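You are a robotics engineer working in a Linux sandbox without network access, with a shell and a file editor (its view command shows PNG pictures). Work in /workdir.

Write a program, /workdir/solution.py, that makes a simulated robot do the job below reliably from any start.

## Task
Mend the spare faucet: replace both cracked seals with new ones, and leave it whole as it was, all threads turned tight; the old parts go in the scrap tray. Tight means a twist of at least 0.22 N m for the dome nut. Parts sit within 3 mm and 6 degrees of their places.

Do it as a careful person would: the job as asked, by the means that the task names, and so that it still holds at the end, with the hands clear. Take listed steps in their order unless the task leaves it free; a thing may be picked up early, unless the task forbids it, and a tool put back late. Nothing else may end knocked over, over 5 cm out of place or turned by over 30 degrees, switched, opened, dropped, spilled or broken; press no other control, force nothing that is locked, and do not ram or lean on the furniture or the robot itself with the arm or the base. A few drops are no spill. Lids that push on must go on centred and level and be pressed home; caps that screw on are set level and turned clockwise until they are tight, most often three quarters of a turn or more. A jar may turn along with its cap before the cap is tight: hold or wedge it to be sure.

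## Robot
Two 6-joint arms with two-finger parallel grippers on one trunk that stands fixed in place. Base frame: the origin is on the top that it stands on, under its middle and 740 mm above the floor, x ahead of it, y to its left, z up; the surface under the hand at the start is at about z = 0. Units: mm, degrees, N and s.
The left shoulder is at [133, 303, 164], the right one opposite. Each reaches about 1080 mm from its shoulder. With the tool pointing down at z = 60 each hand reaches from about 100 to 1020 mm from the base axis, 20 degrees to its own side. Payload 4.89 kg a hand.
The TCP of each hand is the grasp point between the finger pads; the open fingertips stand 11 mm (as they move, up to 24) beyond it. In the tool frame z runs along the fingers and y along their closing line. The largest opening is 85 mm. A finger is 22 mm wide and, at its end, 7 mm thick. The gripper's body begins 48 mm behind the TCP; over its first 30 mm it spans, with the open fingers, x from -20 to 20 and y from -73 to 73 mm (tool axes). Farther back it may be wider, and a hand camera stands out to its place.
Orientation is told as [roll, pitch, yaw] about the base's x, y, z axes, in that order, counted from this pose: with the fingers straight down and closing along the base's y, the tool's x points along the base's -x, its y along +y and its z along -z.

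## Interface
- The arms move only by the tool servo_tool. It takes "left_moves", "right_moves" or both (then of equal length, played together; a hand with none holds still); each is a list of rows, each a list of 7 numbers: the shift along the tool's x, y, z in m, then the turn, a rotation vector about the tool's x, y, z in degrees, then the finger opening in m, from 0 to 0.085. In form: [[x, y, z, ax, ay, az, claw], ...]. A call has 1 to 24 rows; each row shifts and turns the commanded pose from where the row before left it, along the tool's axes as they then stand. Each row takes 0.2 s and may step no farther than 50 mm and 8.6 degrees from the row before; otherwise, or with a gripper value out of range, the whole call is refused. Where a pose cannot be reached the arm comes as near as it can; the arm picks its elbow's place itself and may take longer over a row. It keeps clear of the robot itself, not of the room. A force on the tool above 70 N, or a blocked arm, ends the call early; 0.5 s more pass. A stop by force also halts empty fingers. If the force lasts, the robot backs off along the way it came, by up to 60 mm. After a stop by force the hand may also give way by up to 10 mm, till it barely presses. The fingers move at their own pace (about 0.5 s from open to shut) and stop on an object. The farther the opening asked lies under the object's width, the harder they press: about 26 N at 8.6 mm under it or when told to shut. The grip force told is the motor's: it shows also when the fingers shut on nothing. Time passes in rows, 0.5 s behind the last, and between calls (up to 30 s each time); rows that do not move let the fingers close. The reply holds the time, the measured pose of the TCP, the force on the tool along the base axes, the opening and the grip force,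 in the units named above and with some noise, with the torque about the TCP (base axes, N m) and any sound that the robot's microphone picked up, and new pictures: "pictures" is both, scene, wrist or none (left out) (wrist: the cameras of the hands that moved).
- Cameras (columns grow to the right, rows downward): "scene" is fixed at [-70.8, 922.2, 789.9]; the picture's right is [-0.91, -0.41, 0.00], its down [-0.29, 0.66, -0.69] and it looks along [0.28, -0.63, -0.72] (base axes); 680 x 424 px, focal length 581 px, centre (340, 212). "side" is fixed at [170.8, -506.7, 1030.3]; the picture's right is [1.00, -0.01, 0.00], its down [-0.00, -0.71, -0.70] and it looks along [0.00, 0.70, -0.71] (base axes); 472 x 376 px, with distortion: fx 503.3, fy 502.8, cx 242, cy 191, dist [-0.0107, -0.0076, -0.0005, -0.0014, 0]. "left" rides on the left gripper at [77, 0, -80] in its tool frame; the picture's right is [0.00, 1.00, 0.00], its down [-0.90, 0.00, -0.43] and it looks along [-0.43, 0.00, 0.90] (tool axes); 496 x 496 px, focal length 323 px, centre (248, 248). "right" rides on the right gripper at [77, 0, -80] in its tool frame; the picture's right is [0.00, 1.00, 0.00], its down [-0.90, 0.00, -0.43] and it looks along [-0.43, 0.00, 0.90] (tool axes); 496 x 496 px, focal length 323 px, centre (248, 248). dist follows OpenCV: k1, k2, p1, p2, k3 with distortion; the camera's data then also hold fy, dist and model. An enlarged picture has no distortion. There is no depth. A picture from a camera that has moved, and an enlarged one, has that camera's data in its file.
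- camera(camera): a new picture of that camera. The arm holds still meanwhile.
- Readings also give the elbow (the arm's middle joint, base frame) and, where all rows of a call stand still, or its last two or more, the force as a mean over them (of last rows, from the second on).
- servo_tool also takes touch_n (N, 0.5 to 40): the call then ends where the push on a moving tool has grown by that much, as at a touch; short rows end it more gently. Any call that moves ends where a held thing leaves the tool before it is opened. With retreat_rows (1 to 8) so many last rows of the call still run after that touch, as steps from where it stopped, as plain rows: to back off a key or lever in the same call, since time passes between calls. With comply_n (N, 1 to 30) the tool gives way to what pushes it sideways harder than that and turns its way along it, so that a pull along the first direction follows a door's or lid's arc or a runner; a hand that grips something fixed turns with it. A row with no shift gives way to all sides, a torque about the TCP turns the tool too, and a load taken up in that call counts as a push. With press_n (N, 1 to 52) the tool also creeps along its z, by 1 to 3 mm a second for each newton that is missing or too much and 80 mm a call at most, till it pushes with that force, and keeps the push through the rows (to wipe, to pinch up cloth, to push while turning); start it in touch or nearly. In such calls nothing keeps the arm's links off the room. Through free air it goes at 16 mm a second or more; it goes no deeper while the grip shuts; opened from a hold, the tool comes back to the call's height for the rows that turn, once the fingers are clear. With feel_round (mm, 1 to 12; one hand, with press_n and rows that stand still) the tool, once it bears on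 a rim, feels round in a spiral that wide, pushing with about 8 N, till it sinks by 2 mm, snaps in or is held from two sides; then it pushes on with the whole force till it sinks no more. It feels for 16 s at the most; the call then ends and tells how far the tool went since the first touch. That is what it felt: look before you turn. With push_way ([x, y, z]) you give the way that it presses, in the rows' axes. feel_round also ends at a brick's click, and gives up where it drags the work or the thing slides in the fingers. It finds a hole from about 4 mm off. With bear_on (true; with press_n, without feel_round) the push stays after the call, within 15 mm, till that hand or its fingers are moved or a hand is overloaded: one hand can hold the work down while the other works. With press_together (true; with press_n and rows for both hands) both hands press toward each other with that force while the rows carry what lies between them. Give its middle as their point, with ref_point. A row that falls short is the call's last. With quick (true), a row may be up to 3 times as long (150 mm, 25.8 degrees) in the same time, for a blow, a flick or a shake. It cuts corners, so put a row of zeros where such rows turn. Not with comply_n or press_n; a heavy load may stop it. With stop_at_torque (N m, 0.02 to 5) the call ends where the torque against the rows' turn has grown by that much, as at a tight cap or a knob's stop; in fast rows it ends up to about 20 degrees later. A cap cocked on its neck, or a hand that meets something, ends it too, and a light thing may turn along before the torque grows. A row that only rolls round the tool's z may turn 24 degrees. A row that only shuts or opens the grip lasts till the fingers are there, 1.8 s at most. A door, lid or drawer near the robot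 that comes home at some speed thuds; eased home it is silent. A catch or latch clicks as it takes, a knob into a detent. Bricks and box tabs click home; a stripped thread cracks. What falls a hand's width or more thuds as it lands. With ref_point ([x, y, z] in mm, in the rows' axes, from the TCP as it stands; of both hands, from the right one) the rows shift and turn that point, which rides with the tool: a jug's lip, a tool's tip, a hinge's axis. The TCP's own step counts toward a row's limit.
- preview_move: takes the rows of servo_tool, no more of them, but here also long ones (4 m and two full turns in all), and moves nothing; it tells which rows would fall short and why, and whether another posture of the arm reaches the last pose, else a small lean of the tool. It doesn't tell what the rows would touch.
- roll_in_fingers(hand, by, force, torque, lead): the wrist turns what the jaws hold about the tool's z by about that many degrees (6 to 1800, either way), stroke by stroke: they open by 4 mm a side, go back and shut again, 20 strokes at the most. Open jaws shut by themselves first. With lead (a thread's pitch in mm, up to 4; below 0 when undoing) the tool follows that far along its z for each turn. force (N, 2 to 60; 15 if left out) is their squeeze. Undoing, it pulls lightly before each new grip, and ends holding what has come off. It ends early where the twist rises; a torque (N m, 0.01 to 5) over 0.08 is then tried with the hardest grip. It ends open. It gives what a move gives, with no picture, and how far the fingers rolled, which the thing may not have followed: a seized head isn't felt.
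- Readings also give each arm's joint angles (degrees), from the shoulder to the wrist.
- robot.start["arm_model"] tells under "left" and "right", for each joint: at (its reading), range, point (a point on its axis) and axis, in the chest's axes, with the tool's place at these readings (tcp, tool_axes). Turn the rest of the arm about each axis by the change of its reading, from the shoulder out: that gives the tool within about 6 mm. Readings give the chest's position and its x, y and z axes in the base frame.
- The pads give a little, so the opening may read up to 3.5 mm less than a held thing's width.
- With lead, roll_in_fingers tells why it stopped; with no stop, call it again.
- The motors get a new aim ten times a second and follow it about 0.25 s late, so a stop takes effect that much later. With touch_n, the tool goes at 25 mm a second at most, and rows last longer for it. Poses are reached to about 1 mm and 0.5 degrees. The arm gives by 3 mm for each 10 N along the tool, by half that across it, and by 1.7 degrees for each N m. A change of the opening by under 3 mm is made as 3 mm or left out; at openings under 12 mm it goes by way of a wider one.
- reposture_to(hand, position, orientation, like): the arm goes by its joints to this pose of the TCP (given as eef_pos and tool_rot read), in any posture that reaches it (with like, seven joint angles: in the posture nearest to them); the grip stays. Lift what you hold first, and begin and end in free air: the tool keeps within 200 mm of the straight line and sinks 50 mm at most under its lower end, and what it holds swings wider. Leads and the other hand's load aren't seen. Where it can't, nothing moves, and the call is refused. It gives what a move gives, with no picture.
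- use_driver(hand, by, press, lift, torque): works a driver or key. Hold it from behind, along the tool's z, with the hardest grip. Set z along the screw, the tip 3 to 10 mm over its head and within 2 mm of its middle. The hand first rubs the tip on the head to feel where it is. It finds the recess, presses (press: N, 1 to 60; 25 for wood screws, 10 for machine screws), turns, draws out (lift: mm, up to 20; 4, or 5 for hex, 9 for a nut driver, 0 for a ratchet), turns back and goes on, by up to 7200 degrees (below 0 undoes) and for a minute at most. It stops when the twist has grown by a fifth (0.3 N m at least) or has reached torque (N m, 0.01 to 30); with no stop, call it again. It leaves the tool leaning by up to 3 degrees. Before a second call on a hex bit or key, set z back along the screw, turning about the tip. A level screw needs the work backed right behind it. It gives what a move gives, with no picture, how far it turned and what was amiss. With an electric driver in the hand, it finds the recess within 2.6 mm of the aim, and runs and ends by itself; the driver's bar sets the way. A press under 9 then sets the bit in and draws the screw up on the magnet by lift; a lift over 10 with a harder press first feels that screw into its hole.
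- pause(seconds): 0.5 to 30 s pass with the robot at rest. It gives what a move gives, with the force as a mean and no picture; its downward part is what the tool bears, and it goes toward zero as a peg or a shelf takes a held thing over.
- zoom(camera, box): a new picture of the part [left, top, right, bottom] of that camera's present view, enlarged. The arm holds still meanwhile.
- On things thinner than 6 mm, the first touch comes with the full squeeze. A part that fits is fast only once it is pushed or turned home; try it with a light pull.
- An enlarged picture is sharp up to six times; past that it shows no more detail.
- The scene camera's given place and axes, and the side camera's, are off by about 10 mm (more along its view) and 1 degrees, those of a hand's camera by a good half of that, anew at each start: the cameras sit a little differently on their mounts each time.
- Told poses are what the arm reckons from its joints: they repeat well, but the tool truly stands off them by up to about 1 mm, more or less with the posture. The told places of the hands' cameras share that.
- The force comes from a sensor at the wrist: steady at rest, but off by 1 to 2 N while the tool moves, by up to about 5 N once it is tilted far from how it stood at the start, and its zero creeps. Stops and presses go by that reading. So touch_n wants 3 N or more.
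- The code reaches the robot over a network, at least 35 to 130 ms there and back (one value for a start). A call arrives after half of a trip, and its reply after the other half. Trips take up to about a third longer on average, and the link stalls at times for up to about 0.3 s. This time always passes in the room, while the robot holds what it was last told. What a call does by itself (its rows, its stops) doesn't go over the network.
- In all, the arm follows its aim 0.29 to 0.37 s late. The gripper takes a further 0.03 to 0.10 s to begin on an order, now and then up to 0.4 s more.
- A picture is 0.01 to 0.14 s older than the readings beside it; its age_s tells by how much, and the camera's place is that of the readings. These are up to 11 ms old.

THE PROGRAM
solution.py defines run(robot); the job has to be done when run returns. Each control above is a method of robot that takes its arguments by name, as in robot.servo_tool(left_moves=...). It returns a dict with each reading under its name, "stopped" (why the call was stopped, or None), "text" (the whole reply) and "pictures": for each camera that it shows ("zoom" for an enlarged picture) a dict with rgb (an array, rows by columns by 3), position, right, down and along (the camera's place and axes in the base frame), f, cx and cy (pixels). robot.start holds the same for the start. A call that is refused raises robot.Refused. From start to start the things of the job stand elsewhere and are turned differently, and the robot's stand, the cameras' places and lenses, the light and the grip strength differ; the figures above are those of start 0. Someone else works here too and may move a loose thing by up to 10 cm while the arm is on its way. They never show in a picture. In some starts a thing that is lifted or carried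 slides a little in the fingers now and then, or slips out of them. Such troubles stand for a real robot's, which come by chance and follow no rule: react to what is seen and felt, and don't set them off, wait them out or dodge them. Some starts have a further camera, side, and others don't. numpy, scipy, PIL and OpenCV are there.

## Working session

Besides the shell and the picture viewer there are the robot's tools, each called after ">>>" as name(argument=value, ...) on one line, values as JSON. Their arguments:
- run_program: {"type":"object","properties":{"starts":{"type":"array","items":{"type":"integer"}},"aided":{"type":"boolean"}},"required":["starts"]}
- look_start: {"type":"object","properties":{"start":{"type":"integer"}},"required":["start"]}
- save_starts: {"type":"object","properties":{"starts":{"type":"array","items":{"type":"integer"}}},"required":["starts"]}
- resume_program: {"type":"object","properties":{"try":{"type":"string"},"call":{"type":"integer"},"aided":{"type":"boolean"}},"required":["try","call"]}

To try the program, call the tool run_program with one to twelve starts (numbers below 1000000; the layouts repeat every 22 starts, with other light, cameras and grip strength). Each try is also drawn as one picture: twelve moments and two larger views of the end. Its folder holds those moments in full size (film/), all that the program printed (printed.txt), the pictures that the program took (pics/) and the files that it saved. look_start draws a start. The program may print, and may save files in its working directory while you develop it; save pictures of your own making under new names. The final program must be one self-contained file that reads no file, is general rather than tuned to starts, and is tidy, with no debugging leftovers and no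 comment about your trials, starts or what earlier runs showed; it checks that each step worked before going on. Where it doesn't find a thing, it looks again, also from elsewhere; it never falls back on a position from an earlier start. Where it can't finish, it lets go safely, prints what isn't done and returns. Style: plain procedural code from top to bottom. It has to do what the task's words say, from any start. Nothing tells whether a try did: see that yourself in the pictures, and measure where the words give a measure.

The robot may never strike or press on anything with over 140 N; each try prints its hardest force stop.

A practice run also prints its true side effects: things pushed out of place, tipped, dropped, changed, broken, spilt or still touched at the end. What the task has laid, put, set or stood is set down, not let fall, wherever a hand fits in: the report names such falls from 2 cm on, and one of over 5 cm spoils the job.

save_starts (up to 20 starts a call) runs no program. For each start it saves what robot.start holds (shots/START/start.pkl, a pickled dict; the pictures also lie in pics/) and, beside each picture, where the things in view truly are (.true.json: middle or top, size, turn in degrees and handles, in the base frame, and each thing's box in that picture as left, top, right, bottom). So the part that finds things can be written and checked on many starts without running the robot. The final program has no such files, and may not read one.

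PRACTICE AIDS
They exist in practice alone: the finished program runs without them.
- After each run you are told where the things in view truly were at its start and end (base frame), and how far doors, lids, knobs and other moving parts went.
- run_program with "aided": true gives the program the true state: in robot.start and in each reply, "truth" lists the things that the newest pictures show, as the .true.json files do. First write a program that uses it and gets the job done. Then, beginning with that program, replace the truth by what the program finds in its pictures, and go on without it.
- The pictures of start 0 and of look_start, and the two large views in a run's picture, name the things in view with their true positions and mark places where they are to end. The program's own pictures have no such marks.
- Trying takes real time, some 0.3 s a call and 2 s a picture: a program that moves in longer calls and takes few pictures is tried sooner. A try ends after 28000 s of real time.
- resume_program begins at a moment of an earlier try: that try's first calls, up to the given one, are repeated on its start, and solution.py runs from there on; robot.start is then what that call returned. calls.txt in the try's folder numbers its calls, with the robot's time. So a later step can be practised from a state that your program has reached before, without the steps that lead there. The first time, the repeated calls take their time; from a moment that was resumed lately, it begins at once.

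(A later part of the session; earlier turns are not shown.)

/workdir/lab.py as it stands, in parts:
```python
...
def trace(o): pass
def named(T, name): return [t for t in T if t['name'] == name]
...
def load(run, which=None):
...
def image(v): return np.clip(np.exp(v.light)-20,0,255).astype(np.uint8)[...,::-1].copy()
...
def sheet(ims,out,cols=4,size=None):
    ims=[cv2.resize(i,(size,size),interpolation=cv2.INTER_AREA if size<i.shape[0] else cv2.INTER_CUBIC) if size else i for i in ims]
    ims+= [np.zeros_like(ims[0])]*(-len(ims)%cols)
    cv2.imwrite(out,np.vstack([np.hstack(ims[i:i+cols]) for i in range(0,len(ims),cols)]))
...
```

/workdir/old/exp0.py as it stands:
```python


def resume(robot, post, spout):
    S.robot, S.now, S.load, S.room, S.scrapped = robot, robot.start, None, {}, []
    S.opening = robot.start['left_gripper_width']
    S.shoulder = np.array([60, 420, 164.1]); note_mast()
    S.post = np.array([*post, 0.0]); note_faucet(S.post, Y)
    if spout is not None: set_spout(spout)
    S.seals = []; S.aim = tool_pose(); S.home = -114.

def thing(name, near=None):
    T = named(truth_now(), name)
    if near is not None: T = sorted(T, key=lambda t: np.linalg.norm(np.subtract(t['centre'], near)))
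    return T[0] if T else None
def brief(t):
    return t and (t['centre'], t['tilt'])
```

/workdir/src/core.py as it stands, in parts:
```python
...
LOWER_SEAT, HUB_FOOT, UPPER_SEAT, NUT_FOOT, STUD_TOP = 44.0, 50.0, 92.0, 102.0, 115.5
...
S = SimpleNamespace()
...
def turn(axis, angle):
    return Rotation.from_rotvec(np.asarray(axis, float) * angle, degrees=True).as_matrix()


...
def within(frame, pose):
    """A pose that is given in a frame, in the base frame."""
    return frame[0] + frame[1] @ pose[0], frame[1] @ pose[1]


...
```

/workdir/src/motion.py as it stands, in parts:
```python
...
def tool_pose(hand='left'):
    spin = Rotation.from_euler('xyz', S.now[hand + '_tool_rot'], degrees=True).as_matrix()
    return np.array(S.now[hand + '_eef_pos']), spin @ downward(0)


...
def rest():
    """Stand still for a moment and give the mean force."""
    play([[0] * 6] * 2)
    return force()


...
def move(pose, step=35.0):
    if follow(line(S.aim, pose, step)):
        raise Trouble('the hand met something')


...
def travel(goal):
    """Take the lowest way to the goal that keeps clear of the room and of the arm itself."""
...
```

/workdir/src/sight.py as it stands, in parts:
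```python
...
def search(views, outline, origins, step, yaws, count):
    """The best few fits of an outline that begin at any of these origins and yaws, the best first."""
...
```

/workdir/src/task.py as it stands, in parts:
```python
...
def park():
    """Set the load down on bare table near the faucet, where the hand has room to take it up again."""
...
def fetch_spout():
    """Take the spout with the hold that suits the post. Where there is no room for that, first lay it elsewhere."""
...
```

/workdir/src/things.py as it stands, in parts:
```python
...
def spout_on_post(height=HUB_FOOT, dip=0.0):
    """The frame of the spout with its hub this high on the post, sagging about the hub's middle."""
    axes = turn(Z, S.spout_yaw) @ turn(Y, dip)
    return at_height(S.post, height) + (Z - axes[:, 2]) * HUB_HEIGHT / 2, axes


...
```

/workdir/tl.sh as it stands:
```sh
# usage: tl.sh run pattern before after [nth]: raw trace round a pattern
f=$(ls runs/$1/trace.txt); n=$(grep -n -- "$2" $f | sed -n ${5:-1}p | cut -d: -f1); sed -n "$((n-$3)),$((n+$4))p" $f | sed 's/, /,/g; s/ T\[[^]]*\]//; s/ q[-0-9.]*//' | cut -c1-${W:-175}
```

```bash
cd /workdir && grep -n "^# " runs/074_start147/trace.txt | grep -v "sight\|view" | cut -c1-220 | sed -n 20,120p
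```

```text
117:# post [255.0, 519.5, 0.0]
122:# twist [0.05, 0.04, 0.02]
125:# == swivel the spout aside 0 152.10
126:# swivel -113.82 -44.82 [-32, 0, 0] 12.28
134:# swivelled -44.78 [0.3, 0.9, 0.8]
141:# nut top 129.80 [0.3, 0.3, 0.2]
143:# == take the dome nut off 0 180.70
155:# post [255.0, 519.6, 0.0]
162:# post [255.0, 519.6, 0.0]
171:# post [255.1, 519.6, 0.0]
180:# post [254.9, 519.7, 0.0]
189:# post [255.0, 519.7, 0.0]
198:# post [254.6, 519.7, 0.0]
207:# post [254.7, 519.7, 0.0]
216:# post [254.8, 519.7, 0.0]
225:# post [254.8, 519.7, 0.0]
229:# park nut [428.0, 619.7, 0.0] 30
234:# laid at -1.10
238:# == scrap the upper cracked seal 0 297.60
247:# located tray [164.5, 304.1, 0.0] 181.62 0 0.85 [TRUE, [164.00, 304.00, 4.00], -179.00, None]
249:# in tray []
260:# tray lean 22.00
265:# laid at -4.07
270:# == take the spout off 0 342.00
279:# TROUBLE the spout is not in the fingers [290.6, 485.4, 163.1]
284:# == take the spout off 1 366.20
292:# spout [-51, 22] 56 0.28
422:# located spout [681.8, 291.6, 0.0] 63.73 0 0.50 [TRUE, [312.00, 438.00, 38.00], -19.00, 99]
423:# == scrap the lower cracked seal 0 718.00
434:# located tray [165.0, 307.0, 0.0] 181.67 0 0.64 [TRUE, [164.00, 304.00, 4.00], -179.00, None]
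436:# in tray [[187.1, 300.9, 0.0]]
441:# TROUBLE the fingers did not pass down the post [254.3, 520.2, 109.8]
444:# == scrap the lower cracked seal 1 753.90
449:# stack 54.86
463:# located tray [164.7, 306.7, 0.0] 182.04 0 0.70 [TRUE, [164.00, 304.00, 4.00], -179.00, None]
465:# in tray [[186.1, 300.9, 0.0]]
470:# TROUBLE the fingers did not pass down the post [255.5, 519.4, 110.0]
473:# == scrap the lower cracked seal 2 804.60
479:# stack 82.86
490:# located tray [164.7, 304.3, 0.0] 0.64 0 0.75 [TRUE, [164.00, 304.00, 4.00], -179.00, None]
492:# in tray [[187.3, 300.4, 0.0]]
497:# TROUBLE the fingers did not pass down the post [254.2, 520.1, 109.4]
500:# == scrap the lower cracked seal 3 845.00
506:# stack 54.96
517:# located tray [164.6, 304.2, 0.0] 181.34 0 0.78 [TRUE, [164.00, 304.00, 4.00], -179.00, None]
519:# in tray [[186.6, 301.2, 0.0]]
529:# tray lean 22.00
535:# laid at -1.87
540:# == fit the lower new seal 0 915.80
550:# located new seal [103.6, 179.5, 0.0] 0.00 0 0.82 [TRUE, [103.00, 179.00, 5.00], -150.00, 0]
555:# again new seal [-0.5, -0.9, 0.0] 0.57 1.00
558:# table at -1.72 lean 15.00
562:# park new seal [384.8, 294.5, 0.0] 90
567:# laid at 0.30
580:# located new seal [385.2, 294.4, 0.0] 0.00 0 0.73 [TRUE, [386.00, 294.00, 5.00], -165.00, 0]
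584:# again new seal [0.3, -0.9, 0.0] 0.65 1.00
587:# table at -1.78 lean 0.00
594:# wedge 33.10 31.50 [0.3, -0.2, 0.1] False
597:# slid to 0.40
598:# let go at 2.40 34.80
603:# stack 54.96
607:# == put the spout on 0 1003.10
626:# located spout [670.8, 379.2, 0.0] 64.07 0 0.50 [TRUE, [314.00, 435.00, 38.00], -15.00, 96]
627:# TROUBLE there is no room for the hand [614.1, 570.1, 230.2]
628:# == put the spout on 1 1029.30
636:# spout [-51, 22] 50 0.32
643:# located spout [692.5, 265.6, 0.0] 66.64 0 0.57 [TRUE, [314.00, 435.00, 38.00], -15.00, 96]
650:# located spout [666.8, 193.2, 0.0] 265.83 94 0.33 [TRUE, [314.00, 435.00, 38.00], -15.00, 96]
651:# TROUBLE there is no room for the hand [509.7, 314.9, 229.9]
652:# == put the spout on 2 1066.30
660:# spout [-49, 18] 53 0.35
666:# TROUBLE the fingers came down on something [295.1, 473.5, 99.0]
669:# == put the spout on 3 1097.20
676:# spout [-44, 2] 56 0.25
750:# located spout [690.2, 198.7, 0.0] 267.08 94 0.32 [TRUE, [315.00, 436.00, 38.00], -14.00, 96]
765:# located spout [589.0, 141.8, 0.0] 41.56 -94 0.36 [TRUE, [315.00, 436.00, 38.00], -14.00, 96]
766:# TROUBLE there is no room for the hand [519.7, 384.1, 230.1]
767:# == put the spout on 4 1319.80
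774:# spout [-94, 6] 50 0.21
801:# located spout [393.6, 365.9, 0.0] 139.36 0 0.39 [TRUE, [315.00, 436.00, 38.00], -14.00, 96]
920:# located spout [34.6, 533.9, 0.0] 9.92 94 0.32 [TRUE, [315.00, 436.00, 38.00], -14.00, 96]
921:# TROUBLE there is no room for the hand [194.3, 560.8, 230.6]
```

View /workdir/runs/074_start147/film.png

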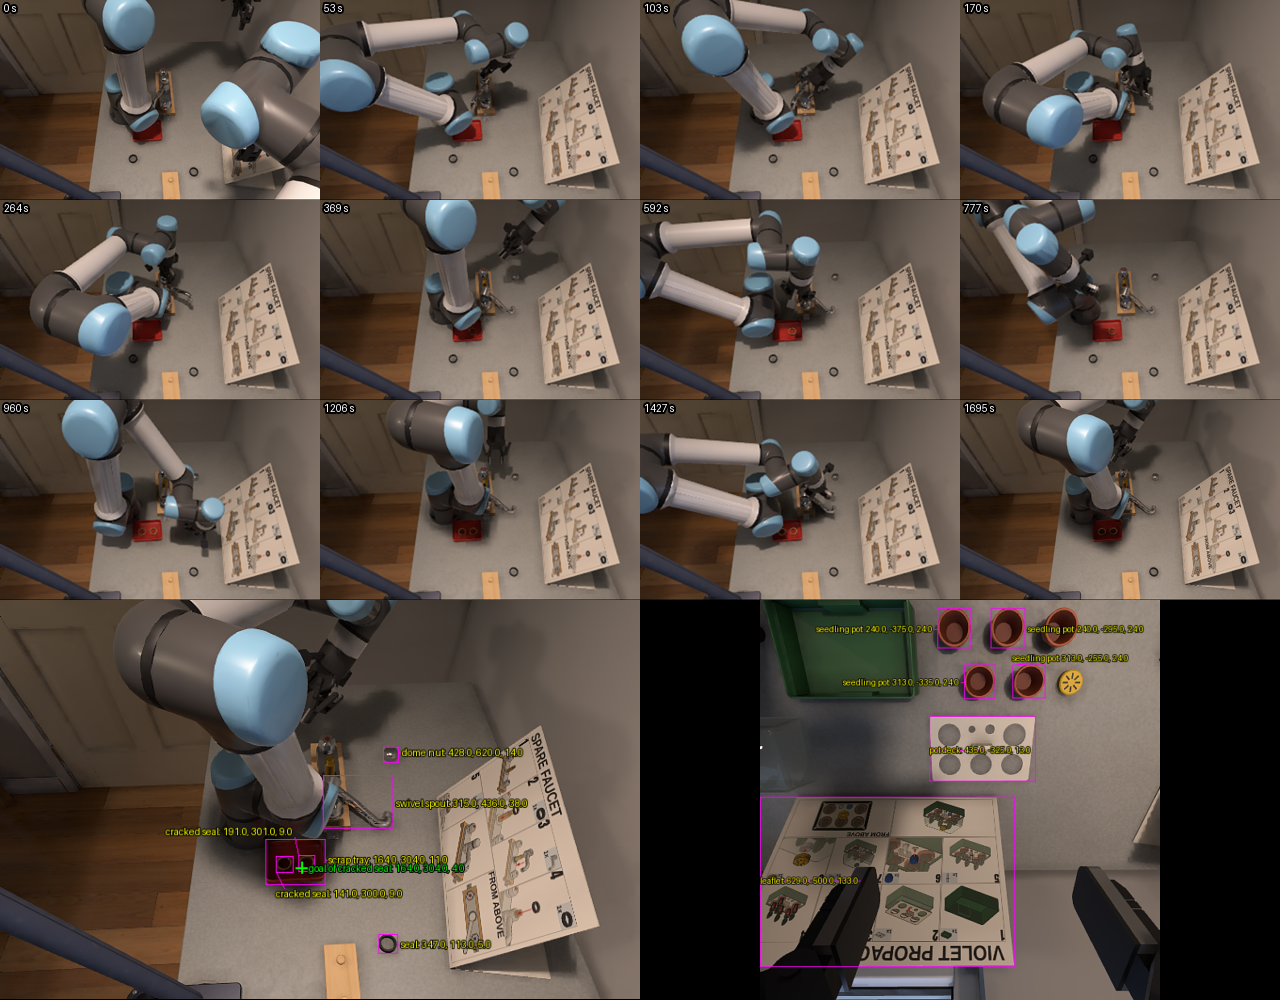

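```bash
cd /workdir && sed -n 270,284p runs/074_start147/trace.txt | sed 's/, /,/g; s/ q[-0-9.]*//' | cut -c1-260; echo; for r in runs/074_start14[2-9]; do echo $r; grep "^# slid to\|^# held\|^# probe\|== fit the upper" $r/trace.txt | sed -n '/held/,/upper/p' | sed 's/.*tilt: \([0-9]*\).*/TILT \1/; s/# //' | tr '\n' ';'; echo; done
```

```text
# == take the spout off 0 342.00
342.9 p[201.1,275.4,79.3] r[0.3,-22.1,120.0] F[-0.7,0.2,-0.6] T[0.0,-0.09,-0.06] w43.9/0.1 e[-0.2,0.2,-0.1]  
348.4 p[293.8,423.4,139.4] r[1.3,6.1,-6.1] F[0.0,0.0,-0.4] T[0.02,0.01,-0.03] w43.9/0.0 e[0.0,-0.5,0.2]  
350.7 p[293.1,481.7,159.6] r[0.2,2.1,-45.0] F[-0.1,-0.2,-0.3] T[0.05,-0.01,-0.01] w43.9/0.0 e[0.6,-0.6,0.4]  
351.8 p[292.0,482.8,122.7] r[0.1,2.1,-45.0] F[-0.2,0.5,-0.7] T[-0.05,-0.02,0.0] w43.9/0.1 e[0.4,-0.4,1.5]  
353.9 p[290.8,483.5,88.1] r[0.2,2.1,-45.0] F[0.3,0.0,-0.3] T[0.01,0.04,0.0] w43.9/0.0 e[0.0,-0.5,-1.1] {'touch_n': 5} 
355.6 p[290.9,483.4,88.2] r[0.2,2.2,-45.0] F[0.5,-0.7,-0.2] T[0.0,0.01,0.0] w20.8/32.7 e[0.1,-0.1,0.1]  
357.3 p[290.6,484.4,91.3] r[-0.2,0.0,-44.6] F[0.4,-0.8,-3.1] T[0.01,0.02,0.0] w20.8/32.7 e[0.3,-0.1,-1.2]  
361.5 p[290.6,485.4,163.1] r[-0.2,-0.1,-44.6] F[-0.1,0.3,-0.9] T[-0.03,-0.02,-0.02] w0.0/26.1 e[0.3,0.9,1.6] {'touch_n': 15} stopped in row 18 (left hand): the held thing left the tool; the comma
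# TROUBLE the spout is not in the fingers [290.6,485.4,163.1]
363.0 p[290.5,485.3,163.0] r[-0.2,-0.1,-44.6] F[0.0,0.6,-0.9] T[-0.06,0.01,-0.03] w6.0/0.1 e[-0.1,-0.1,-0.1]  
364.1 p[290.5,485.3,162.9] r[-0.2,-0.1,-44.6] F[-0.2,0.0,-0.9] T[0.02,-0.02,-0.02] w12.7/0.1 e[-0.1,-0.1,-0.2]  
365.2 p[290.3,485.1,213.0] r[-0.1,-0.1,-44.6] F[-0.2,0.5,-0.5] T[-0.06,-0.03,-0.01] w12.7/0.0 e[-0.4,-0.5,-0.1]  
366.2 p[290.4,485.0,230.1] r[-0.1,-0.1,-44.6] F[-0.3,0.2,-0.9] T[-0.02,-0.04,-0.03] w12.7/0.1 e[-0.3,-0.6,0.1]  
# == take the spout off 1 366.20

runs/074_start142
TILT 2;probe [2.76, -3.46];probe [3.89, -2.55];slid to 1.40;== fit the upper new seal 0 554.50;
runs/074_start143
TILT 2;probe [3.41, -2.60];probe [3.73, -2.68];slid to 9.80;probe [0.41, -0.21];probe [-0.00, -0.00];slid to 10.70;probe [0.42, -0.09];probe [0.10, -0.18];slid to 8.80;probe [0.31, -0.43];probe [0.19, 0.10];slid to 9.20;probe [0.41, -0.30];probe [-0.14, -0.22];TILT 10;probe [1.88, 1.00];probe [6.86, -0.21];slid to 36.00;probe [0.41, -4.29];probe [0.94, -3.36];slid to 31.10;probe [2.10, -0.32];probe [0.49, 0.28];slid to 31.30;probe [1.48, -1.00];probe [0.55, 0.23];slid to 31.10;probe [1.69, -0.60];probe [0.47, 0.16];TILT 3;probe [3.66, -2.17];probe [3.88, -2.17];slid to 13.80;probe [0.30, -0.81];probe [0.38, 0.00];slid to 12.90;probe [0.31, -0.21];probe [0.09, -0.10];slid to 12.70;probe [0.30, -0.43];probe [0.27, 0.00];slid to 11.80;probe [0.31, -0.52];probe [0.18, 0.07];TILT 2;probe [3.70, -3.11];probe [3.11, -3.18];slid to 6.60;probe [0.20, -0.42];probe [0.20, 0.10];slid to -1.80;== fit the upper new seal 0 935.70;
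runs/074_start144
TILT 2;probe [3.61, -2.48];probe [3.47, -2.83];slid to 11.80;probe [0.07, -0.35];probe [-0.07, -0.42];slid to 6.50;probe [0.28, -0.21];probe [0.21, -0.00];slid to 3.10;== fit the upper new seal 0 559.80;
runs/074_start145
TILT 5;probe [3.32, -3.22];probe [3.92, -2.12];slid to 25.30;probe [0.70, -0.32];probe [0.40, -0.19];slid to 26.00;probe [0.69, -0.42];probe [0.39, -0.19];slid to 25.40;probe [0.50, -0.80];probe [0.11, -0.18];slid to 25.70;probe [0.98, -0.83];probe [0.20, 0.10];TILT 2;probe [3.51, -2.82];probe [2.52, -3.39];slid to 10.90;probe [0.31, -0.31];probe [0.19, -0.11];slid to 9.60;probe [0.30, -0.12];probe [0.20, 0.01];slid to 9.90;probe [0.41, -0.41];probe [0.18, -0.01];slid to 2.20;== fit the upper new seal 0 671.00;
runs/074_start146
TILT 2;probe [3.32, -2.83];probe [4.25, -1.77];slid to 10.70;probe [0.14, -0.28];probe [0.50, 0.21];slid to 5.70;probe [0.07, -0.35];probe [-0.00, -0.35];slid to 7.40;probe [0.07, -0.07];probe [0.00, -0.07];slid to 0.60;== fit the upper new seal 0 543.80;
runs/074_start147

runs/074_start148
TILT 2;probe [3.61, -2.12];probe [4.38, -1.76];slid to 11.80;probe [-0.14, -0.50];probe [0.71, 0.07];slid to 4.50;probe [0.21, 0.21];probe [0.28, -0.07];slid to -0.80;== fit the upper new seal 0 542.50;
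runs/074_start149
TILT 2;probe [3.35, -2.74];probe [3.32, -2.92];slid to 9.10;probe [-0.09, -0.72];probe [0.08, -0.83];slid to -0.90;== fit the upper new seal 0 589.20;
```

```bash
cd /workdir && sed -n 350,412p runs/074_start143/trace.txt | sed 's/, /,/g; s/ q[-0-9.]*//' | cut -c1-210
```

```text
459.6 p[436.6,817.6,33.9] r[0.3,13.0,-29.2] F[0.4,-0.8,-0.2] T[0.12,0.03,0.04] w30.4/0.1 e[0.3,0.3,-0.0]  
460.4 p[436.6,817.5,33.9] r[0.2,13.0,-29.2] F[0.4,-0.9,-0.1] T[0.14,0.01,0.01] w20.9/19.0 e[0.3,0.2,-0.0]  
461.5 p[436.6,817.5,33.9] r[0.2,13.0,-29.2] F[0.6,-0.7,0.0] T[0.09,0.04,0.02] w27.3/0.1 e[0.3,0.2,-0.0]  
462.6 p[436.6,817.5,33.9] r[0.2,13.0,-29.2] F[0.0,-1.0,-0.2] T[0.07,0.0,0.04] w20.9/28.4 e[0.3,0.2,-0.0]  
464.3 p[436.6,817.8,83.9] r[0.3,13.1,-29.2] F[0.5,-1.3,-3.1] T[0.19,0.1,-0.01] w20.9/29.7 e[0.3,0.5,-0.0]  
467.6 p[261.4,569.1,184.9] r[0.1,1.5,-84.4] F[0.7,-0.2,-2.7] T[0.09,0.1,0.0] w20.9/28.9 e[1.3,-0.2,-1.3]  
468.7 p[259.5,569.0,160.7] r[0.1,1.6,-84.9] F[0.6,-0.7,-2.5] T[0.16,0.08,0.05] w20.9/29.2 e[-0.6,-0.3,-0.5]  
469.6 p[259.6,569.0,160.9] r[0.1,1.6,-84.9] F[0.6,-0.4,-2.6] T[0.13,0.08,0.05] w20.9/28.5 e[-0.5,-0.3,-0.3]  
# held [{name: swivel spout,centre: [262.00,549.00,159.00],size: [188.00,46.00,78.00],yaw: -86.00,tilt: 2,foot_top_z: [117.00,200.00]}]
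472.9 p[259.6,569.5,141.8] r[0.1,1.6,-84.9] F[0.7,-0.3,-2.1] T[0.11,0.1,0.03] w20.9/29.1 e[-0.5,0.2,-0.4] {'touch_n': 3} 
474.8 p[263.0,569.8,141.7] r[0.1,1.6,-84.8] F[-0.8,-0.6,-2.8] T[0.1,0.02,0.06] w20.9/28.7 e[-3.6,-0.3,-0.1] {'touch_n': 3} stopped in row 6 (left hand): the force on the tool changed by as much
477.2 p[257.0,569.4,142.0] r[0.2,1.6,-85.0] F[2.4,-0.6,-2.3] T[0.15,0.11,-0.02] w20.9/28.6 e[4.4,0.5,0.2] {'touch_n': 3} stopped in row 10 (left hand): the force on the tool changed by as muc
# probe [3.41,-2.60]
478.3 p[259.6,569.1,141.0] r[0.1,1.6,-84.9] F[0.7,-0.3,-2.8] T[0.09,0.08,0.02] w20.9/28.8 e[-0.4,-0.4,-0.8]  
480.4 p[260.1,565.8,141.6] r[0.1,1.7,-84.9] F[0.4,0.6,-2.3] T[0.1,0.04,0.02] w20.9/28.9 e[-0.5,3.2,-0.2] {'touch_n': 3} stopped in row 8 (left hand): the force on the tool changed by as much
482.8 p[259.7,572.2,141.5] r[0.1,1.6,-84.9] F[0.9,-1.4,-2.9] T[0.13,0.07,0.04] w20.9/28.8 e[0.3,-4.3,-0.3] {'touch_n': 3} stopped in row 9 (left hand): the force on the tool changed by as much
# probe [3.73,-2.68]
483.9 p[259.3,569.1,142.0] r[0.1,1.7,-84.9] F[0.7,-0.4,-2.2] T[0.13,0.09,0.02] w20.9/28.9 e[-0.8,0.1,0.2]  
487.2 p[259.7,569.1,100.8] r[0.1,1.5,-84.9] F[0.5,-0.1,-3.4] T[0.05,0.06,0.03] w20.9/29.0 e[-0.4,0.1,12.8] {'touch_n': 5} stopped in row 14 (left hand): the force on the tool changed by as muc
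# slid to 9.80
488.1 p[259.6,569.2,104.6] r[0.1,1.6,-84.9] F[0.5,-0.2,-2.8] T[0.09,0.04,0.02] w20.9/28.9 e[-0.1,0.1,0.8]  
489.2 p[260.0,569.3,105.1] r[0.1,1.6,-84.8] F[-0.4,-0.2,-2.9] T[0.09,0.06,0.06] w20.9/28.6 e[-6.6,-0.5,0.5] {'touch_n': 3} stopped in row 3 (left hand): the force on the tool changed by as much
490.6 p[259.4,569.1,105.0] r[-0.1,1.5,-85.1] F[2.7,-0.9,-3.2] T[0.22,0.1,-0.06] w20.9/29.1 e[6.8,0.5,0.4] {'touch_n': 3} stopped in row 4 (left hand): the force on the tool changed by as much
# probe [0.41,-0.21]
491.5 p[259.5,569.1,104.3] r[-0.1,1.6,-85.0] F[1.5,-1.0,-2.9] T[0.23,0.08,-0.02] w20.9/28.7 e[-0.2,-0.1,-0.3]  
492.6 p[259.6,569.2,104.4] r[-0.1,1.5,-85.0] F[1.2,-0.6,-3.6] T[0.22,0.14,0.0] w20.9/28.1 e[-0.7,7.0,-0.2] {'touch_n': 3} stopped in row 3 (left hand): the force on the tool changed by as much
493.8 p[259.6,569.2,104.7] r[-0.1,1.5,-85.0] F[1.6,-1.4,-2.9] T[0.18,0.13,0.0] w20.9/28.3 e[0.5,-7.0,0.1] {'touch_n': 3} stopped in row 3 (left hand): the force on the tool changed by as much
# probe [-0.00,-0.00]
494.6 p[259.7,569.1,104.2] r[0.4,1.8,-84.6] F[1.8,-2.1,-2.4] T[0.21,0.05,-0.03] w20.9/28.8 e[0.0,-0.1,-0.4]  
495.9 p[259.6,568.9,101.7] r[0.2,1.8,-84.5] F[0.7,-0.6,-2.6] T[0.14,0.07,0.03] w20.9/28.4 e[-0.1,-0.3,13.7] {'touch_n': 6} stopped in row 3 (left hand): the force on the tool changed by as much
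# slid to 10.70
496.8 p[259.8,568.8,104.4] r[0.3,1.9,-84.5] F[0.9,-0.7,-2.9] T[0.12,0.09,0.0] w20.9/28.5 e[0.2,-0.1,-0.3]  
498.1 p[260.2,569.0,104.8] r[0.3,1.8,-84.4] F[-0.3,-0.9,-3.1] T[0.15,0.09,0.06] w20.9/29.1 e[-6.6,-0.5,0.4] {'touch_n': 3} stopped in row 4 (left hand): the force on the tool changed by as much
499.4 p[259.7,568.9,105.3] r[0.3,1.8,-84.6] F[1.6,-1.5,-3.1] T[0.14,0.12,-0.01] w20.9/28.3 e[6.9,0.8,0.9] {'touch_n': 3} stopped in row 3 (left hand): the force on the tool changed by as much
# probe [0.42,-0.09]
500.2 p[259.7,568.8,104.1] r[0.3,1.9,-84.5] F[1.2,-1.2,-2.5] T[0.19,0.12,-0.01] w20.9/29.2 e[-0.3,-0.0,-0.3]  
501.4 p[259.8,568.7,104.5] r[0.3,1.9,-84.5] F[0.8,-0.7,-2.5] T[0.19,0.14,0.04] w20.9/28.9 e[-0.8,6.9,0.1] {'touch_n': 3} stopped in row 3 (left hand): the force on the tool changed by as much
502.7 p[260.0,569.0,103.6] r[0.3,1.8,-84.5] F[0.7,-1.3,-3.1] T[0.12,0.05,0.01] w20.9/28.6 e[0.7,-6.8,-0.8] {'touch_n': 3} stopped in row 3 (left hand): the force on the tool changed by as much
# probe [0.10,-0.18]
503.7 p[260.1,569.0,105.1] r[0.3,1.9,-84.5] F[0.7,-1.0,-2.8] T[0.14,0.06,0.0] w20.9/28.5 e[0.1,0.1,0.7]  
505.1 p[260.0,569.0,99.8] r[0.3,1.8,-84.5] F[0.0,-0.1,-3.1] T[0.09,0.02,0.04] w20.9/28.5 e[0.0,0.1,11.8] {'touch_n': 9} stopped in row 4 (left hand): the force on the tool changed by as much
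# slid to 8.80
506.0 p[260.1,569.1,102.4] r[0.3,1.9,-84.5] F[0.6,-0.6,-3.0] T[0.13,0.07,0.01] w20.9/29.1 e[0.1,0.1,-0.4]  
507.3 p[260.4,569.2,102.8] r[0.3,1.8,-84.4] F[-0.3,-0.2,-2.9] T[0.07,0.15,0.08] w20.9/29.0 e[-6.7,-0.6,0.4] {'touch_n': 3} stopped in row 4 (left hand): the force on the tool changed by as much
508.6 p[259.7,568.8,103.1] r[0.4,1.9,-84.6] F[1.6,-0.4,-3.6] T[0.05,0.06,-0.04] w20.9/28.7 e[6.6,0.4,0.7] {'touch_n': 3} stopped in row 4 (left hand): the force on the tool changed by as much
# probe [0.31,-0.43]
509.5 p[259.8,568.7,103.0] r[0.4,2.0,-84.6] F[1.3,-0.8,-1.2] T[0.12,0.08,-0.01] w20.9/29.3 e[-0.2,-0.4,0.6]  
510.6 p[260.0,568.9,102.3] r[0.3,2.1,-84.6] F[0.8,0.3,-1.9] T[0.15,0.1,0.0] w20.9/29.3 e[-0.7,6.8,-0.1] {'touch_n': 3} stopped in row 3 (left hand): the force on the tool changed by as much
511.8 p[260.1,569.0,102.2] r[0.3,2.0,-84.6] F[0.9,-0.9,-2.8] T[0.17,0.09,0.01] w20.9/29.3 e[0.7,-7.1,-0.2] {'touch_n': 3} stopped in row 3 (left hand): the force on the tool changed by as much
# probe [0.19,0.10]
512.7 p[260.1,569.1,102.3] r[0.3,1.9,-84.5] F[1.0,-1.5,-2.9] T[0.17,0.11,0.01] w20.9/28.5 e[0.0,0.1,-0.1]  
514.0 p[259.9,568.8,100.2] r[0.3,1.9,-84.5] F[0.2,-0.2,-2.7] T[0.16,0.09,0.04] w20.9/28.4 e[-0.2,-0.2,12.2] {'touch_n': 12} stopped in row 4 (left hand): the force on the tool changed by as much
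# slid to 9.20
514.9 p[260.0,568.8,103.0] r[0.3,2.0,-84.5] F[0.4,-0.7,-2.7] T[0.13,0.06,0.01] w20.9/29.3 e[0.1,0.0,-0.2]  
516.2 p[260.4,568.9,103.3] r[0.3,1.9,-84.4] F[-0.6,-0.7,-2.9] T[0.1,0.05,0.08] w20.9/28.5 e[-6.6,-0.6,0.3] {'touch_n': 3} stopped in row 4 (left hand): the force on the tool changed by as much
517.5 p[259.7,568.8,104.0] r[0.4,2.0,-84.6] F[1.3,-1.3,-3.1] T[0.16,0.02,-0.03] w20.9/28.4 e[6.7,0.7,1.0] {'touch_n': 3} stopped in row 4 (left hand): the force on the tool changed by as much
# probe [0.41,-0.30]
518.4 p[259.6,568.9,102.7] r[0.4,2.0,-84.6] F[1.2,-0.8,-1.5] T[0.2,0.02,-0.02] w20.9/28.6 e[-0.5,0.1,-0.3]  
519.6 p[259.6,568.9,102.9] r[0.3,1.9,-84.6] F[0.7,-0.1,-2.9] T[0.1,0.03,-0.01] w20.9/29.0 e[-1.1,7.1,-0.1] {'touch_n': 3} stopped in row 3 (left hand): the force on the tool changed by as much
520.8 p[259.8,569.0,103.0] r[0.3,2.0,-84.6] F[1.2,-0.9,-2.4] T[0.08,0.08,-0.01] w20.9/28.3 e[0.4,-6.8,0.0] {'touch_n': 3} stopped in row 3 (left hand): the force on the tool changed by as much
# probe [-0.14,-0.22]
521.7 p[260.0,568.9,102.6] r[0.4,2.0,-84.1] F[2.1,-1.3,-1.5] T[0.11,0.08,-0.03] w20.9/28.3 e[-0.0,-0.1,-0.4]  
# TROUBLE the spout does not go home [260.0,568.9,102.6]
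```

```bash
cd /workdir && for r in runs/06[0-9]_* runs/07[0-3]_*; do [ -f $r/trace.txt ] || continue; grep -q "^# held" $r/trace.txt || continue; echo -n "$(basename $r): "; python3 - $r/trace.txt <<'E'
import sys,re
L=open(sys.argv[1]).read().split('\n')
out=[]
on=False
for i,l in enumerate(L):
    if l.startswith('# held'):
        on=True
        m=re.search(r'tilt: (\d+).*foot_top_z: \[([\d.]+), ([\d.]+)\]',l)
        r=re.search(r'r\[([^\]]*)\]',L[i-1]).group(1)
        out.append(f"| r[{r}] tilt {m.group(1)} span {float(m.group(3))-float(m.group(2)):.0f}" if m else f'| r[{r}] ?')
    if l.startswith('# == fit the upper'): on=False
    if on and l.startswith('# slid to'): out.append(l.split()[-1])
print(' '.join(out))
E
done; grep -n "spout_on_post(STUD_TOP + 6" old*/* src/* 2>/dev/null | cut -c1-160
```

```text
069_start124: | r[0.2, -0.3, -45.2] tilt 2 span 82 0.60
069_start125: | r[-0.2, 0.0, -44.9] tilt 2 span 81 0.00
069_start126: | r[-0.1, -0.5, -44.5] tilt 2 span 84 12.30 5.00 5.70 -1.10
069_start127: | r[0.0, -0.2, -86.7] tilt 2 span 82 -0.50
069_start128: | r[0.1, -0.2, -87.0] tilt 2 span 81 0.00
069_start129: | r[0.2, 0.0, -87.3] tilt 2 span 82 39.70 -1.30
069_start130: | r[0.0, 0.1, -44.8] tilt 2 span 81 0.40
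069_start131: | r[-0.1, -11.0, -56.5] tilt 2 span 81 10.87 -0.13
072_start132: | r[0.1, -1.4, -44.9] tilt 3 span 85 18.70 10.80 0.10
072_start133: | r[0.0, -1.5, -86.8] tilt 3 span 86 14.50 -0.60
072_start134: | r[-0.3, -1.4, -44.2] tilt 3 span 86 35.60 18.30 -0.10
072_start135: | r[0.0, -12.2, -62.8] tilt 5 span 92 26.27 24.47 24.17 24.17 | r[0.0, -12.6, -62.7] tilt 3 span 86 0.67
072_start136: | r[0.1, -12.5, -56.9] tilt 2 span 86 1.37
072_start137: | r[0.1, -1.4, -44.8] tilt 3 span 86 13.70 0.30
072_start138: | r[-0.1, -1.3, -86.9] tilt 2 span 85 0.00
072_start139: | r[0.0, -1.5, -86.9] tilt 3 span 87 21.70 6.90 0.70
072_start140: | r[-0.1, -1.4, -44.6] tilt 3 span 86 18.40 -0.20
072_start141: | r[0.0, -1.6, -44.5] tilt 3 span 87 41.20 40.80 -0.10
src/task.py:601:    over = within(spout_on_post(STUD_TOP + 6, 1.5), S.spout_hold)
```

```bash
cd /workdir && cat lab.py | head -80; cat mont.py; sed -n 284,330p runs/074_start147/trace.txt | grep "^#" | cut -c1-200; ls runs/074_start147/pics | head -5
```

```text
import pickle, sys, glob, json, time, os
from PIL import Image
for f in ('core','things','motion','sight','task'): exec(open(f'src/{f}.py').read())
np.set_printoptions(precision=1, suppress=True, linewidth=200)
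def log(*a): pass
def trace(o): pass
def named(T, name): return [t for t in T if t['name'] == name]
def cen(t): return np.array(t.get('centre',t.get('top')),float)
def run_dir(k): return sorted(glob.glob(f'runs/{k}*'))
def load(run, which=None):
    K=pickle.load(open(f'{run}/views.pkl','rb')); S.mount_error=K[-1]['mount']; S.shoulder=np.array([60,420,164.1]); S.room=K[-1]['room']
    F=[f for f in sorted(glob.glob(f'{run}/pics/*_left.png'), key=lambda f:int(os.path.basename(f).split('_')[0])) if not f.endswith('/000_left.png')]
    F=F[-len(K):] if len(F)>len(K) else F
    V=[]
    for i,(k,f) in enumerate(zip(K,F)):
        k['file']=f
        if which is None or i in which:
            k['picture']['rgb']=np.array(Image.open(f).convert('RGB')); V.append(view_of(k['picture'],k['pose'],k['opening']))
        else: V.append(None)
    return K,V
def image(v): return np.clip(np.exp(v.light)-20,0,255).astype(np.uint8)[...,::-1].copy()
def draw(v,outline,origin,yaw,im=None,col=(0,255,0)):
    if im is None: im=image(v)
    o=turned(outline,turn(Z,yaw),origin); px,sc=project(v,o[:,:3]); w=project(v,o[:,:3]+o[:,3:6])[0]-px; w/=abs(w); px=px+1j*w*sc*o[:,6]
    for p in px:
        if abs(p)<2000: cv2.circle(im,(int(round(p.real)),int(round(p.imag))),1,col,-1)
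    return im
def sheet(ims,out,cols=4,size=None):
    ims=[cv2.resize(i,(size,size),interpolation=cv2.INTER_AREA if size<i.shape[0] else cv2.INTER_CUBIC) if size else i for i in ims]
    ims+= [np.zeros_like(ims[0])]*(-len(ims)%cols)
    cv2.imwrite(out,np.vstack([np.hstack(ims[i:i+cols]) for i in range(0,len(ims),cols)]))
def crop(im,p,r):
    big=cv2.copyMakeBorder(im,600,600,600,600,cv2.BORDER_CONSTANT); x,y=int(np.clip(p.real,-300,800))+600,int(np.clip(p.imag,-300,800))+600
    return big[y-r:y+r,x-r:x+r].copy()
def why(pose, opening, ignore=(), load=None):
    joints = joints_for(pose)
    if joints is None: return 'noIK'
    near, arm = arm_shape(joints)
    fingers, hand = (placed(shape, *pose) for shape in hand_shape(opening))
    moving = np.vstack([fingers, hand] + ([] if load is None else [placed(load, *pose)]))
    d={'self':gap(moving, near) - 24,'table':(hand[:, 2] - hand[:, 3]).min()}
    for name, shape in S.room.items():
        for part,b in (('shoulder',arm[:2]),('upper',arm[2:13]),('far',arm[13:])): d[name+'/'+part]=gap(b,shape)
        if name not in ignore: d[name+'/hand']=gap(moving,shape)
    return [(k,round(v)) for k,v in sorted(d.items(),key=lambda kv:kv[1])[:3]], round(joints[0])
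def stage(run,k=-1):
    K,V=load(run,()); S.room=dict(K[k]['room']); S.post=at_height(S.room['post'][0],0); S.failures=0; S.home=S.spout_yaw=-114.; S.load=None
    S.now={'left_eef_pos':[300,400,300],'left_tool_rot':[0,0,0]}; return K
def truth_of(start):
    T={}
    for f in sorted(glob.glob(f'shots/{start}/pics/*.true.json')):
        for t in json.load(open(f))['things']:
            if t['name']=='leaflet' and cen(t)[1]<0: continue
            T.setdefault((t['name'],tuple(np.round(cen(t)[:2]/20))),t)
    return list(T.values())
def stage_truth(start, shift=(0,0,0)):
    T=truth_of(start); S.room={}; S.places=defaultdict(list); S.shoulder=np.array([60,420,164.1]); note_surroundings()
    S.post=at_height(cen(named(T,'dome nut')[0]),0); note_faucet(S.post,Y); S.failures=0; S.home=-114.; S.load=None; note_spout(-114.)
    l=min(named(T,'leaflet'),key=lambda t:flat_distance(cen(t),S.post)); corners=at_height(cen(l),0)+shift+LEAFLET@turn(Z,l['yaw']).T
    S.room['leaflet'] = np.vstack([balls(foot, top, 14, 20) for foot, top in zip(np.linspace(corners[0], corners[1], 22), np.linspace(corners[3], corners[2], 22))])
    t=named(T,'fix scrap')[0]; note_loose('tray',at_height(cen(t),0),t['yaw'])
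    S.now={'left_eef_pos':[300,400,300],'left_tool_rot':[0,0,0]}; return T
def located(name, runs=('055','056','058','059','06','07','08','09')):
    out=[]
    for run in sorted(r for p in runs for r in run_dir(p)):
        if not os.path.exists(run+'/trace.txt') or not os.path.exists(run+'/views.pkl'): continue
        views=[]
        for l in open(run+'/trace.txt'):
            if l.startswith('# view'): views.append(int(l.split()[2]))
            if l.startswith('# located '+name): out.append((run,views[-3:]))
    return out
TRUE_NAMES = {'new seal': 'seal', 'old seal': 'cracked seal', 'nut': 'dome nut', 'spout': 'swivel spout', 'tray': 'fix scrap'}
import sys
from PIL import Image, ImageDraw
def mont(files,out,cols=2,scale=1.0,label=True):
    ims=[Image.open(f).convert('RGB') for f in files]
    if scale!=1: ims=[i.resize((int(i.width*scale),int(i.height*scale)),Image.LANCZOS) for i in ims]
    w=max(i.width for i in ims);h=max(i.height for i in ims)
    W=Image.new('RGB',(w*cols,h*((len(ims)+cols-1)//cols)))
    d=ImageDraw.Draw(W)
    for j,i in enumerate(ims):
        W.paste(i,((j%cols)*w,(j//cols)*h))
        if label: d.text(((j%cols)*w+3,(j//cols)*h+3),'/'.join(files[j].split('/')[1::2]),fill=(255,255,0))
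    W.save(out)
if __name__=='__main__':
    mont(sys.argv[4:],sys.argv[1],int(sys.argv[2]),float(sys.argv[3]))
# == take the spout off 1 366.20
# view 19 [336.1, 540.9, 248.3]
# view 20 [275.9, 438.0, 248.8]
# view 21 [262.7, 505.3, 267.1]
# spout [-51, 22] 56 0.28
# view 22 [289.9, 520.2, 234.0]
#   sight spout [[[401.00, 373.00], 171, 94, 0.32, 1, 1], [[393.00, 368.00], 138, 0, 0.39, 1, 1], [[394.00, 368.00], 138, 0, 0.39, 1, 1]]
# view 23 [341.3, 453.2, 161.7]
# view 24 [352.5, 458.2, 159.7]
#   sight spout [[[394.00, 371.00], 141, 0, 0.33, 1, 1], [[394.00, 372.00], 141, 0, 0.33, 1, 1], [[394.00, 371.00], 141, 0, 0.33, 1, 1]]
# view 25 [337.8, 376.8, 181.4]
# view 26 [376.8, 440.1, 178.7]
#   sight spout [[[389.00, 368.00], 138, 0, 0.32, 1, 1], [[392.00, 370.00], 140, 0, 0.32, 1, 1], [[397.00, 367.00], 139, 0, 0.32, 1, 1]]
# view 27 [333.4, 511.2, 322.5]
#   sight spout [[[295.00, 470.00], 88, 0, 0.49, 1, 0], [[290.00, 653.00], 270, 0, 0.46, 1, 0], [[294.00, 425.00], 121, 94, 0.34, 1, 0]]
# view 28 [307.3, 401.0, 162.9]
# view 29 [342.7, 465.7, 160.6]
#   sight spout [[[393.00, 370.00], 140, 0, 0.36, 1, 1], [[394.00, 371.00], 140, 0, 0.36, 1, 1], [[394.00, 371.00], 140, 0, 0.36, 1, 1]]
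# view 30 [260.2, 372.0, 305.6]
#   sight spout [[[326.00, 599.00], 267, 94, 0.33, 1, 0], [[213.00, 416.00], 92, 94, 0.31, 1, 0], [[294.00, 477.00], 65, -94, 0.29, 1, 0]]
# view 31 [503.4, 535.6, 323.1]
#   sight spout [[[302.00, 468.00], 86, 0, 0.57, 1, 1], [[303.00, 647.00], 273, 0, 0.56, 1, 1], [[303.00, 647.00], 273, 0, 0.56, 1, 1]]
# view 32 [297.0, 496.2, 181.6]
# view 33 [348.1, 530.0, 179.2]
#   sight spout [[[309.00, 470.00], 97, 0, 0.33, 1, 0], [[338.00, 489.00], 92, -94, 0.24, 1, 0], [[308.00, 485.00], 99, 0, 0.30, 1, 0]]
000_left.json
000_left.png
000_right.json
000_right.png
000_scene.json
```

```bash
cd /workdir && cat > t12.py <<'E'
from lab import *
K,V=load('runs/074_start147',(19,20,21,22,23,27))
sheet([image(v) for v in V if v is not None],'o.png',3)
print([t for t in K[21]['truth'] if 'spout' in t['name']])
E
python3 t12.py
```

```text
[{'name': 'swivel spout', 'centre': [312.0, 438.0, 38.0], 'size': [188.0, 46.0, 78.0], 'yaw': -19.0, 'tilt': 99, 'foot_top_z': [-19.0, 95.0]}]
```

View /workdir/o.png

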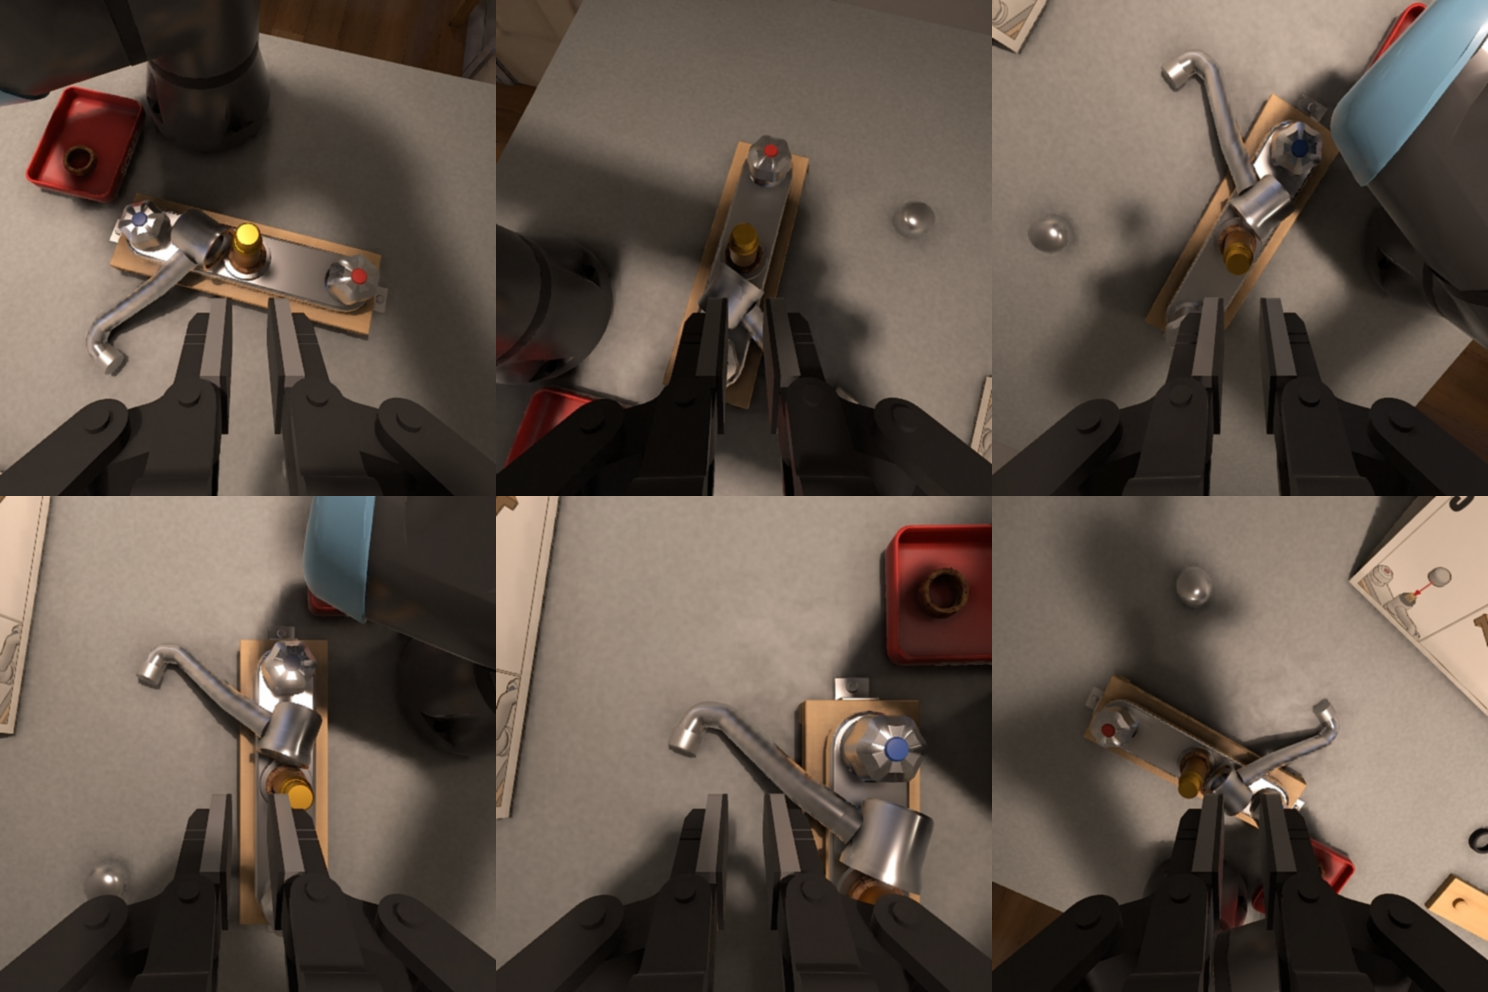

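```bash
cd /workdir && python3 - <<'E'
import glob,re,os
n=0
for r in sorted(glob.glob('runs/0[5-9]*')):
    f=r+'/trace.txt'
    if not os.path.exists(f): continue
    L=open(f).read().split('\n')
    if not any('== tighten' in l or 'TROUBLE' in l for l in L) or len(L)<400: continue
    n+=1
    step=''
    for i,l in enumerate(L):
        if l.startswith('# =='): step=l[5:]
        if 'TROUBLE' in l and ('not in the fingers' in l or 'slid off' in l):
            prev=[x for x in L[max(0,i-4):i] if not x.startswith('#')]
            print(os.path.basename(r), step[:34], '|', l[10:24], [re.search(r'p\[([^\]]*)\]',x).group(1)+' '+re.search(r'w([\d.]+)',x).group(1) for x in prev[-2:]])
print(n)
E
```

```text
070_start127 tip 0 245.70 | the nut is not ['434.0, 668.6, 21.7 56.0', '435.2, 669.0, 24.9 25.2']
072_start133 fit the lower new seal 0 396.60 | the new seal i ['226.1, 8.0, 25.6 23.8', '226.2, 8.0, 74.0 22.2']
072_start133 put the dome nut on 0 669.70 | the nut is not ['426.3, 722.8, 73.5 40.2', '344.8, 693.5, 133.8 25.4']
072_start135 put the dome nut on 1 838.00 | the nut is not ['482.1, 747.0, 73.2 39.5', '399.8, 687.8, 149.9 24.7']
072_start137 fit the lower new seal 0 403.20 | the new seal i ['100.2, 156.8, 27.8 48.4', '100.2, 156.8, 27.7 22.4']
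072_start141 fit the upper new seal 0 596.50 | the new seal i ['585.5, 710.7, 24.9 22.7', '585.6, 710.5, 74.7 21.1']
074_start145 put the dome nut on 0 751.40 | the nut is not ['420.9, 666.1, 72.6 39.4', '385.7, 668.1, 99.0 24.8']
074_start145 put the dome nut on 1 786.10 | the nut is not ['406.7, 637.4, 22.8 40.1', '406.3, 637.0, 72.5 25.2']
074_start146 fit the lower new seal 0 378.90 | the new seal i ['212.0, 193.4, 23.8 48.0', '211.8, 193.7, 24.5 25.2']
074_start147 take the spout off 0 342.00 | the spout is n ['290.6, 484.4, 91.3 20.8', '290.6, 485.4, 163.1 0.0']
074_start149 put the spout on 0 447.70 | the spout is n ['434.4, 819.6, 34.2 20.8', '434.1, 818.9, 77.3 0.0']
46
```

```bash
cd /workdir && cat bexp.sh && cat src/exp0.py && cat > src/exp1.py <<'E'


def spout_truth():
    t = named(S.robot.camera(camera='left').get('truth', []), 'swivel spout')
    return [(x['tilt'], x['foot_top_z'][1] - x['foot_top_z'][0], x['yaw']) for x in t]


def measure_held():
    for rep in range(2):
        fetch_spout()
        S.spout_yaw = S.lift_yaw
        frame = spout_on_post(STUD_TOP + 50, 0)
        travel(within(frame, S.spout_hold))
        for axis in (X, Y):
            out = []
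            for angle in (-8.67, -8.33, -8, 8, 8.33, 8.67):
                move(within((frame[0], frame[1] @ turn(axis, angle)), S.spout_hold))
                rest()
                out.append((round(float(Rotation.from_matrix(frame[1].T @ tool_pose()[1] @ S.spout_hold[1].T).as_rotvec(degrees=True) @ axis), 1), spout_truth()))
            print(axis, out)
        move(within(frame, S.spout_hold))
        park()


JOB = JOB[:10] + (('measure', measure_held),)
E
sh bexp.sh
```

```text
cat src/core.py src/things.py src/motion.py src/sight.py src/dev.py src/task.py src/exp0.py src/exp1.py > solution.py


def resume(robot, run, k=-1):
    K = pickle.load(open('/workdir/' + run + '/views.pkl', 'rb'))
    S.robot, S.now, S.load, S.room = robot, robot.start, None, dict(K[k]['room'])
    S.opening = robot.start['left_gripper_width']; S.places = defaultdict(list); S.views = []; S.failures = 0
    S.mount_error = K[k]['mount']; S.bare = np.ones(len(TABLE_CELLS), bool) & (TABLE_CELLS[:, 0] < 650) & (TABLE_CELLS[:, 1] < 880)
    S.shoulder = np.array([60, 420, 164.1]); S.post = at_height(S.room['post'][0], 0)
    S.aim = tool_pose(); S.home = -114.

def thing(name, near=None):
    T = named(S.robot.camera(camera='left')['truth'], name)
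    if near is not None: T = sorted(T, key=lambda t: np.linalg.norm(np.subtract(t['centre'], near)))
    return T[0] if T else None

def tip(name, origin, yaw, roll_from, roll_to, tilt=-43, flip=90):
    kind = KINDS[name]
    options = [(y, f) for y in (yaws_from_here() if roll_from == 0 else [yaw]) for f in (flip, -flip)]
    pose_for = lambda o: within(lying(name, origin, o[0], roll_from), hold_on(name, tilt - roll_from, o[1]))
    o = roomiest(options, lambda o: min(clearance(drawn_back(pose_for(o), b), 56, (name,)) for b in (0, 60)))
    fingers(kind.opening); travel(drawn_back(pose_for(o), 60)); come_astride(pose_for(o)); fingers(kind.squeeze)
    load = load_of(name, hold_on(name, tilt - roll_from, o[1])); load.roll = roll_to; lift_load(load); park()
```

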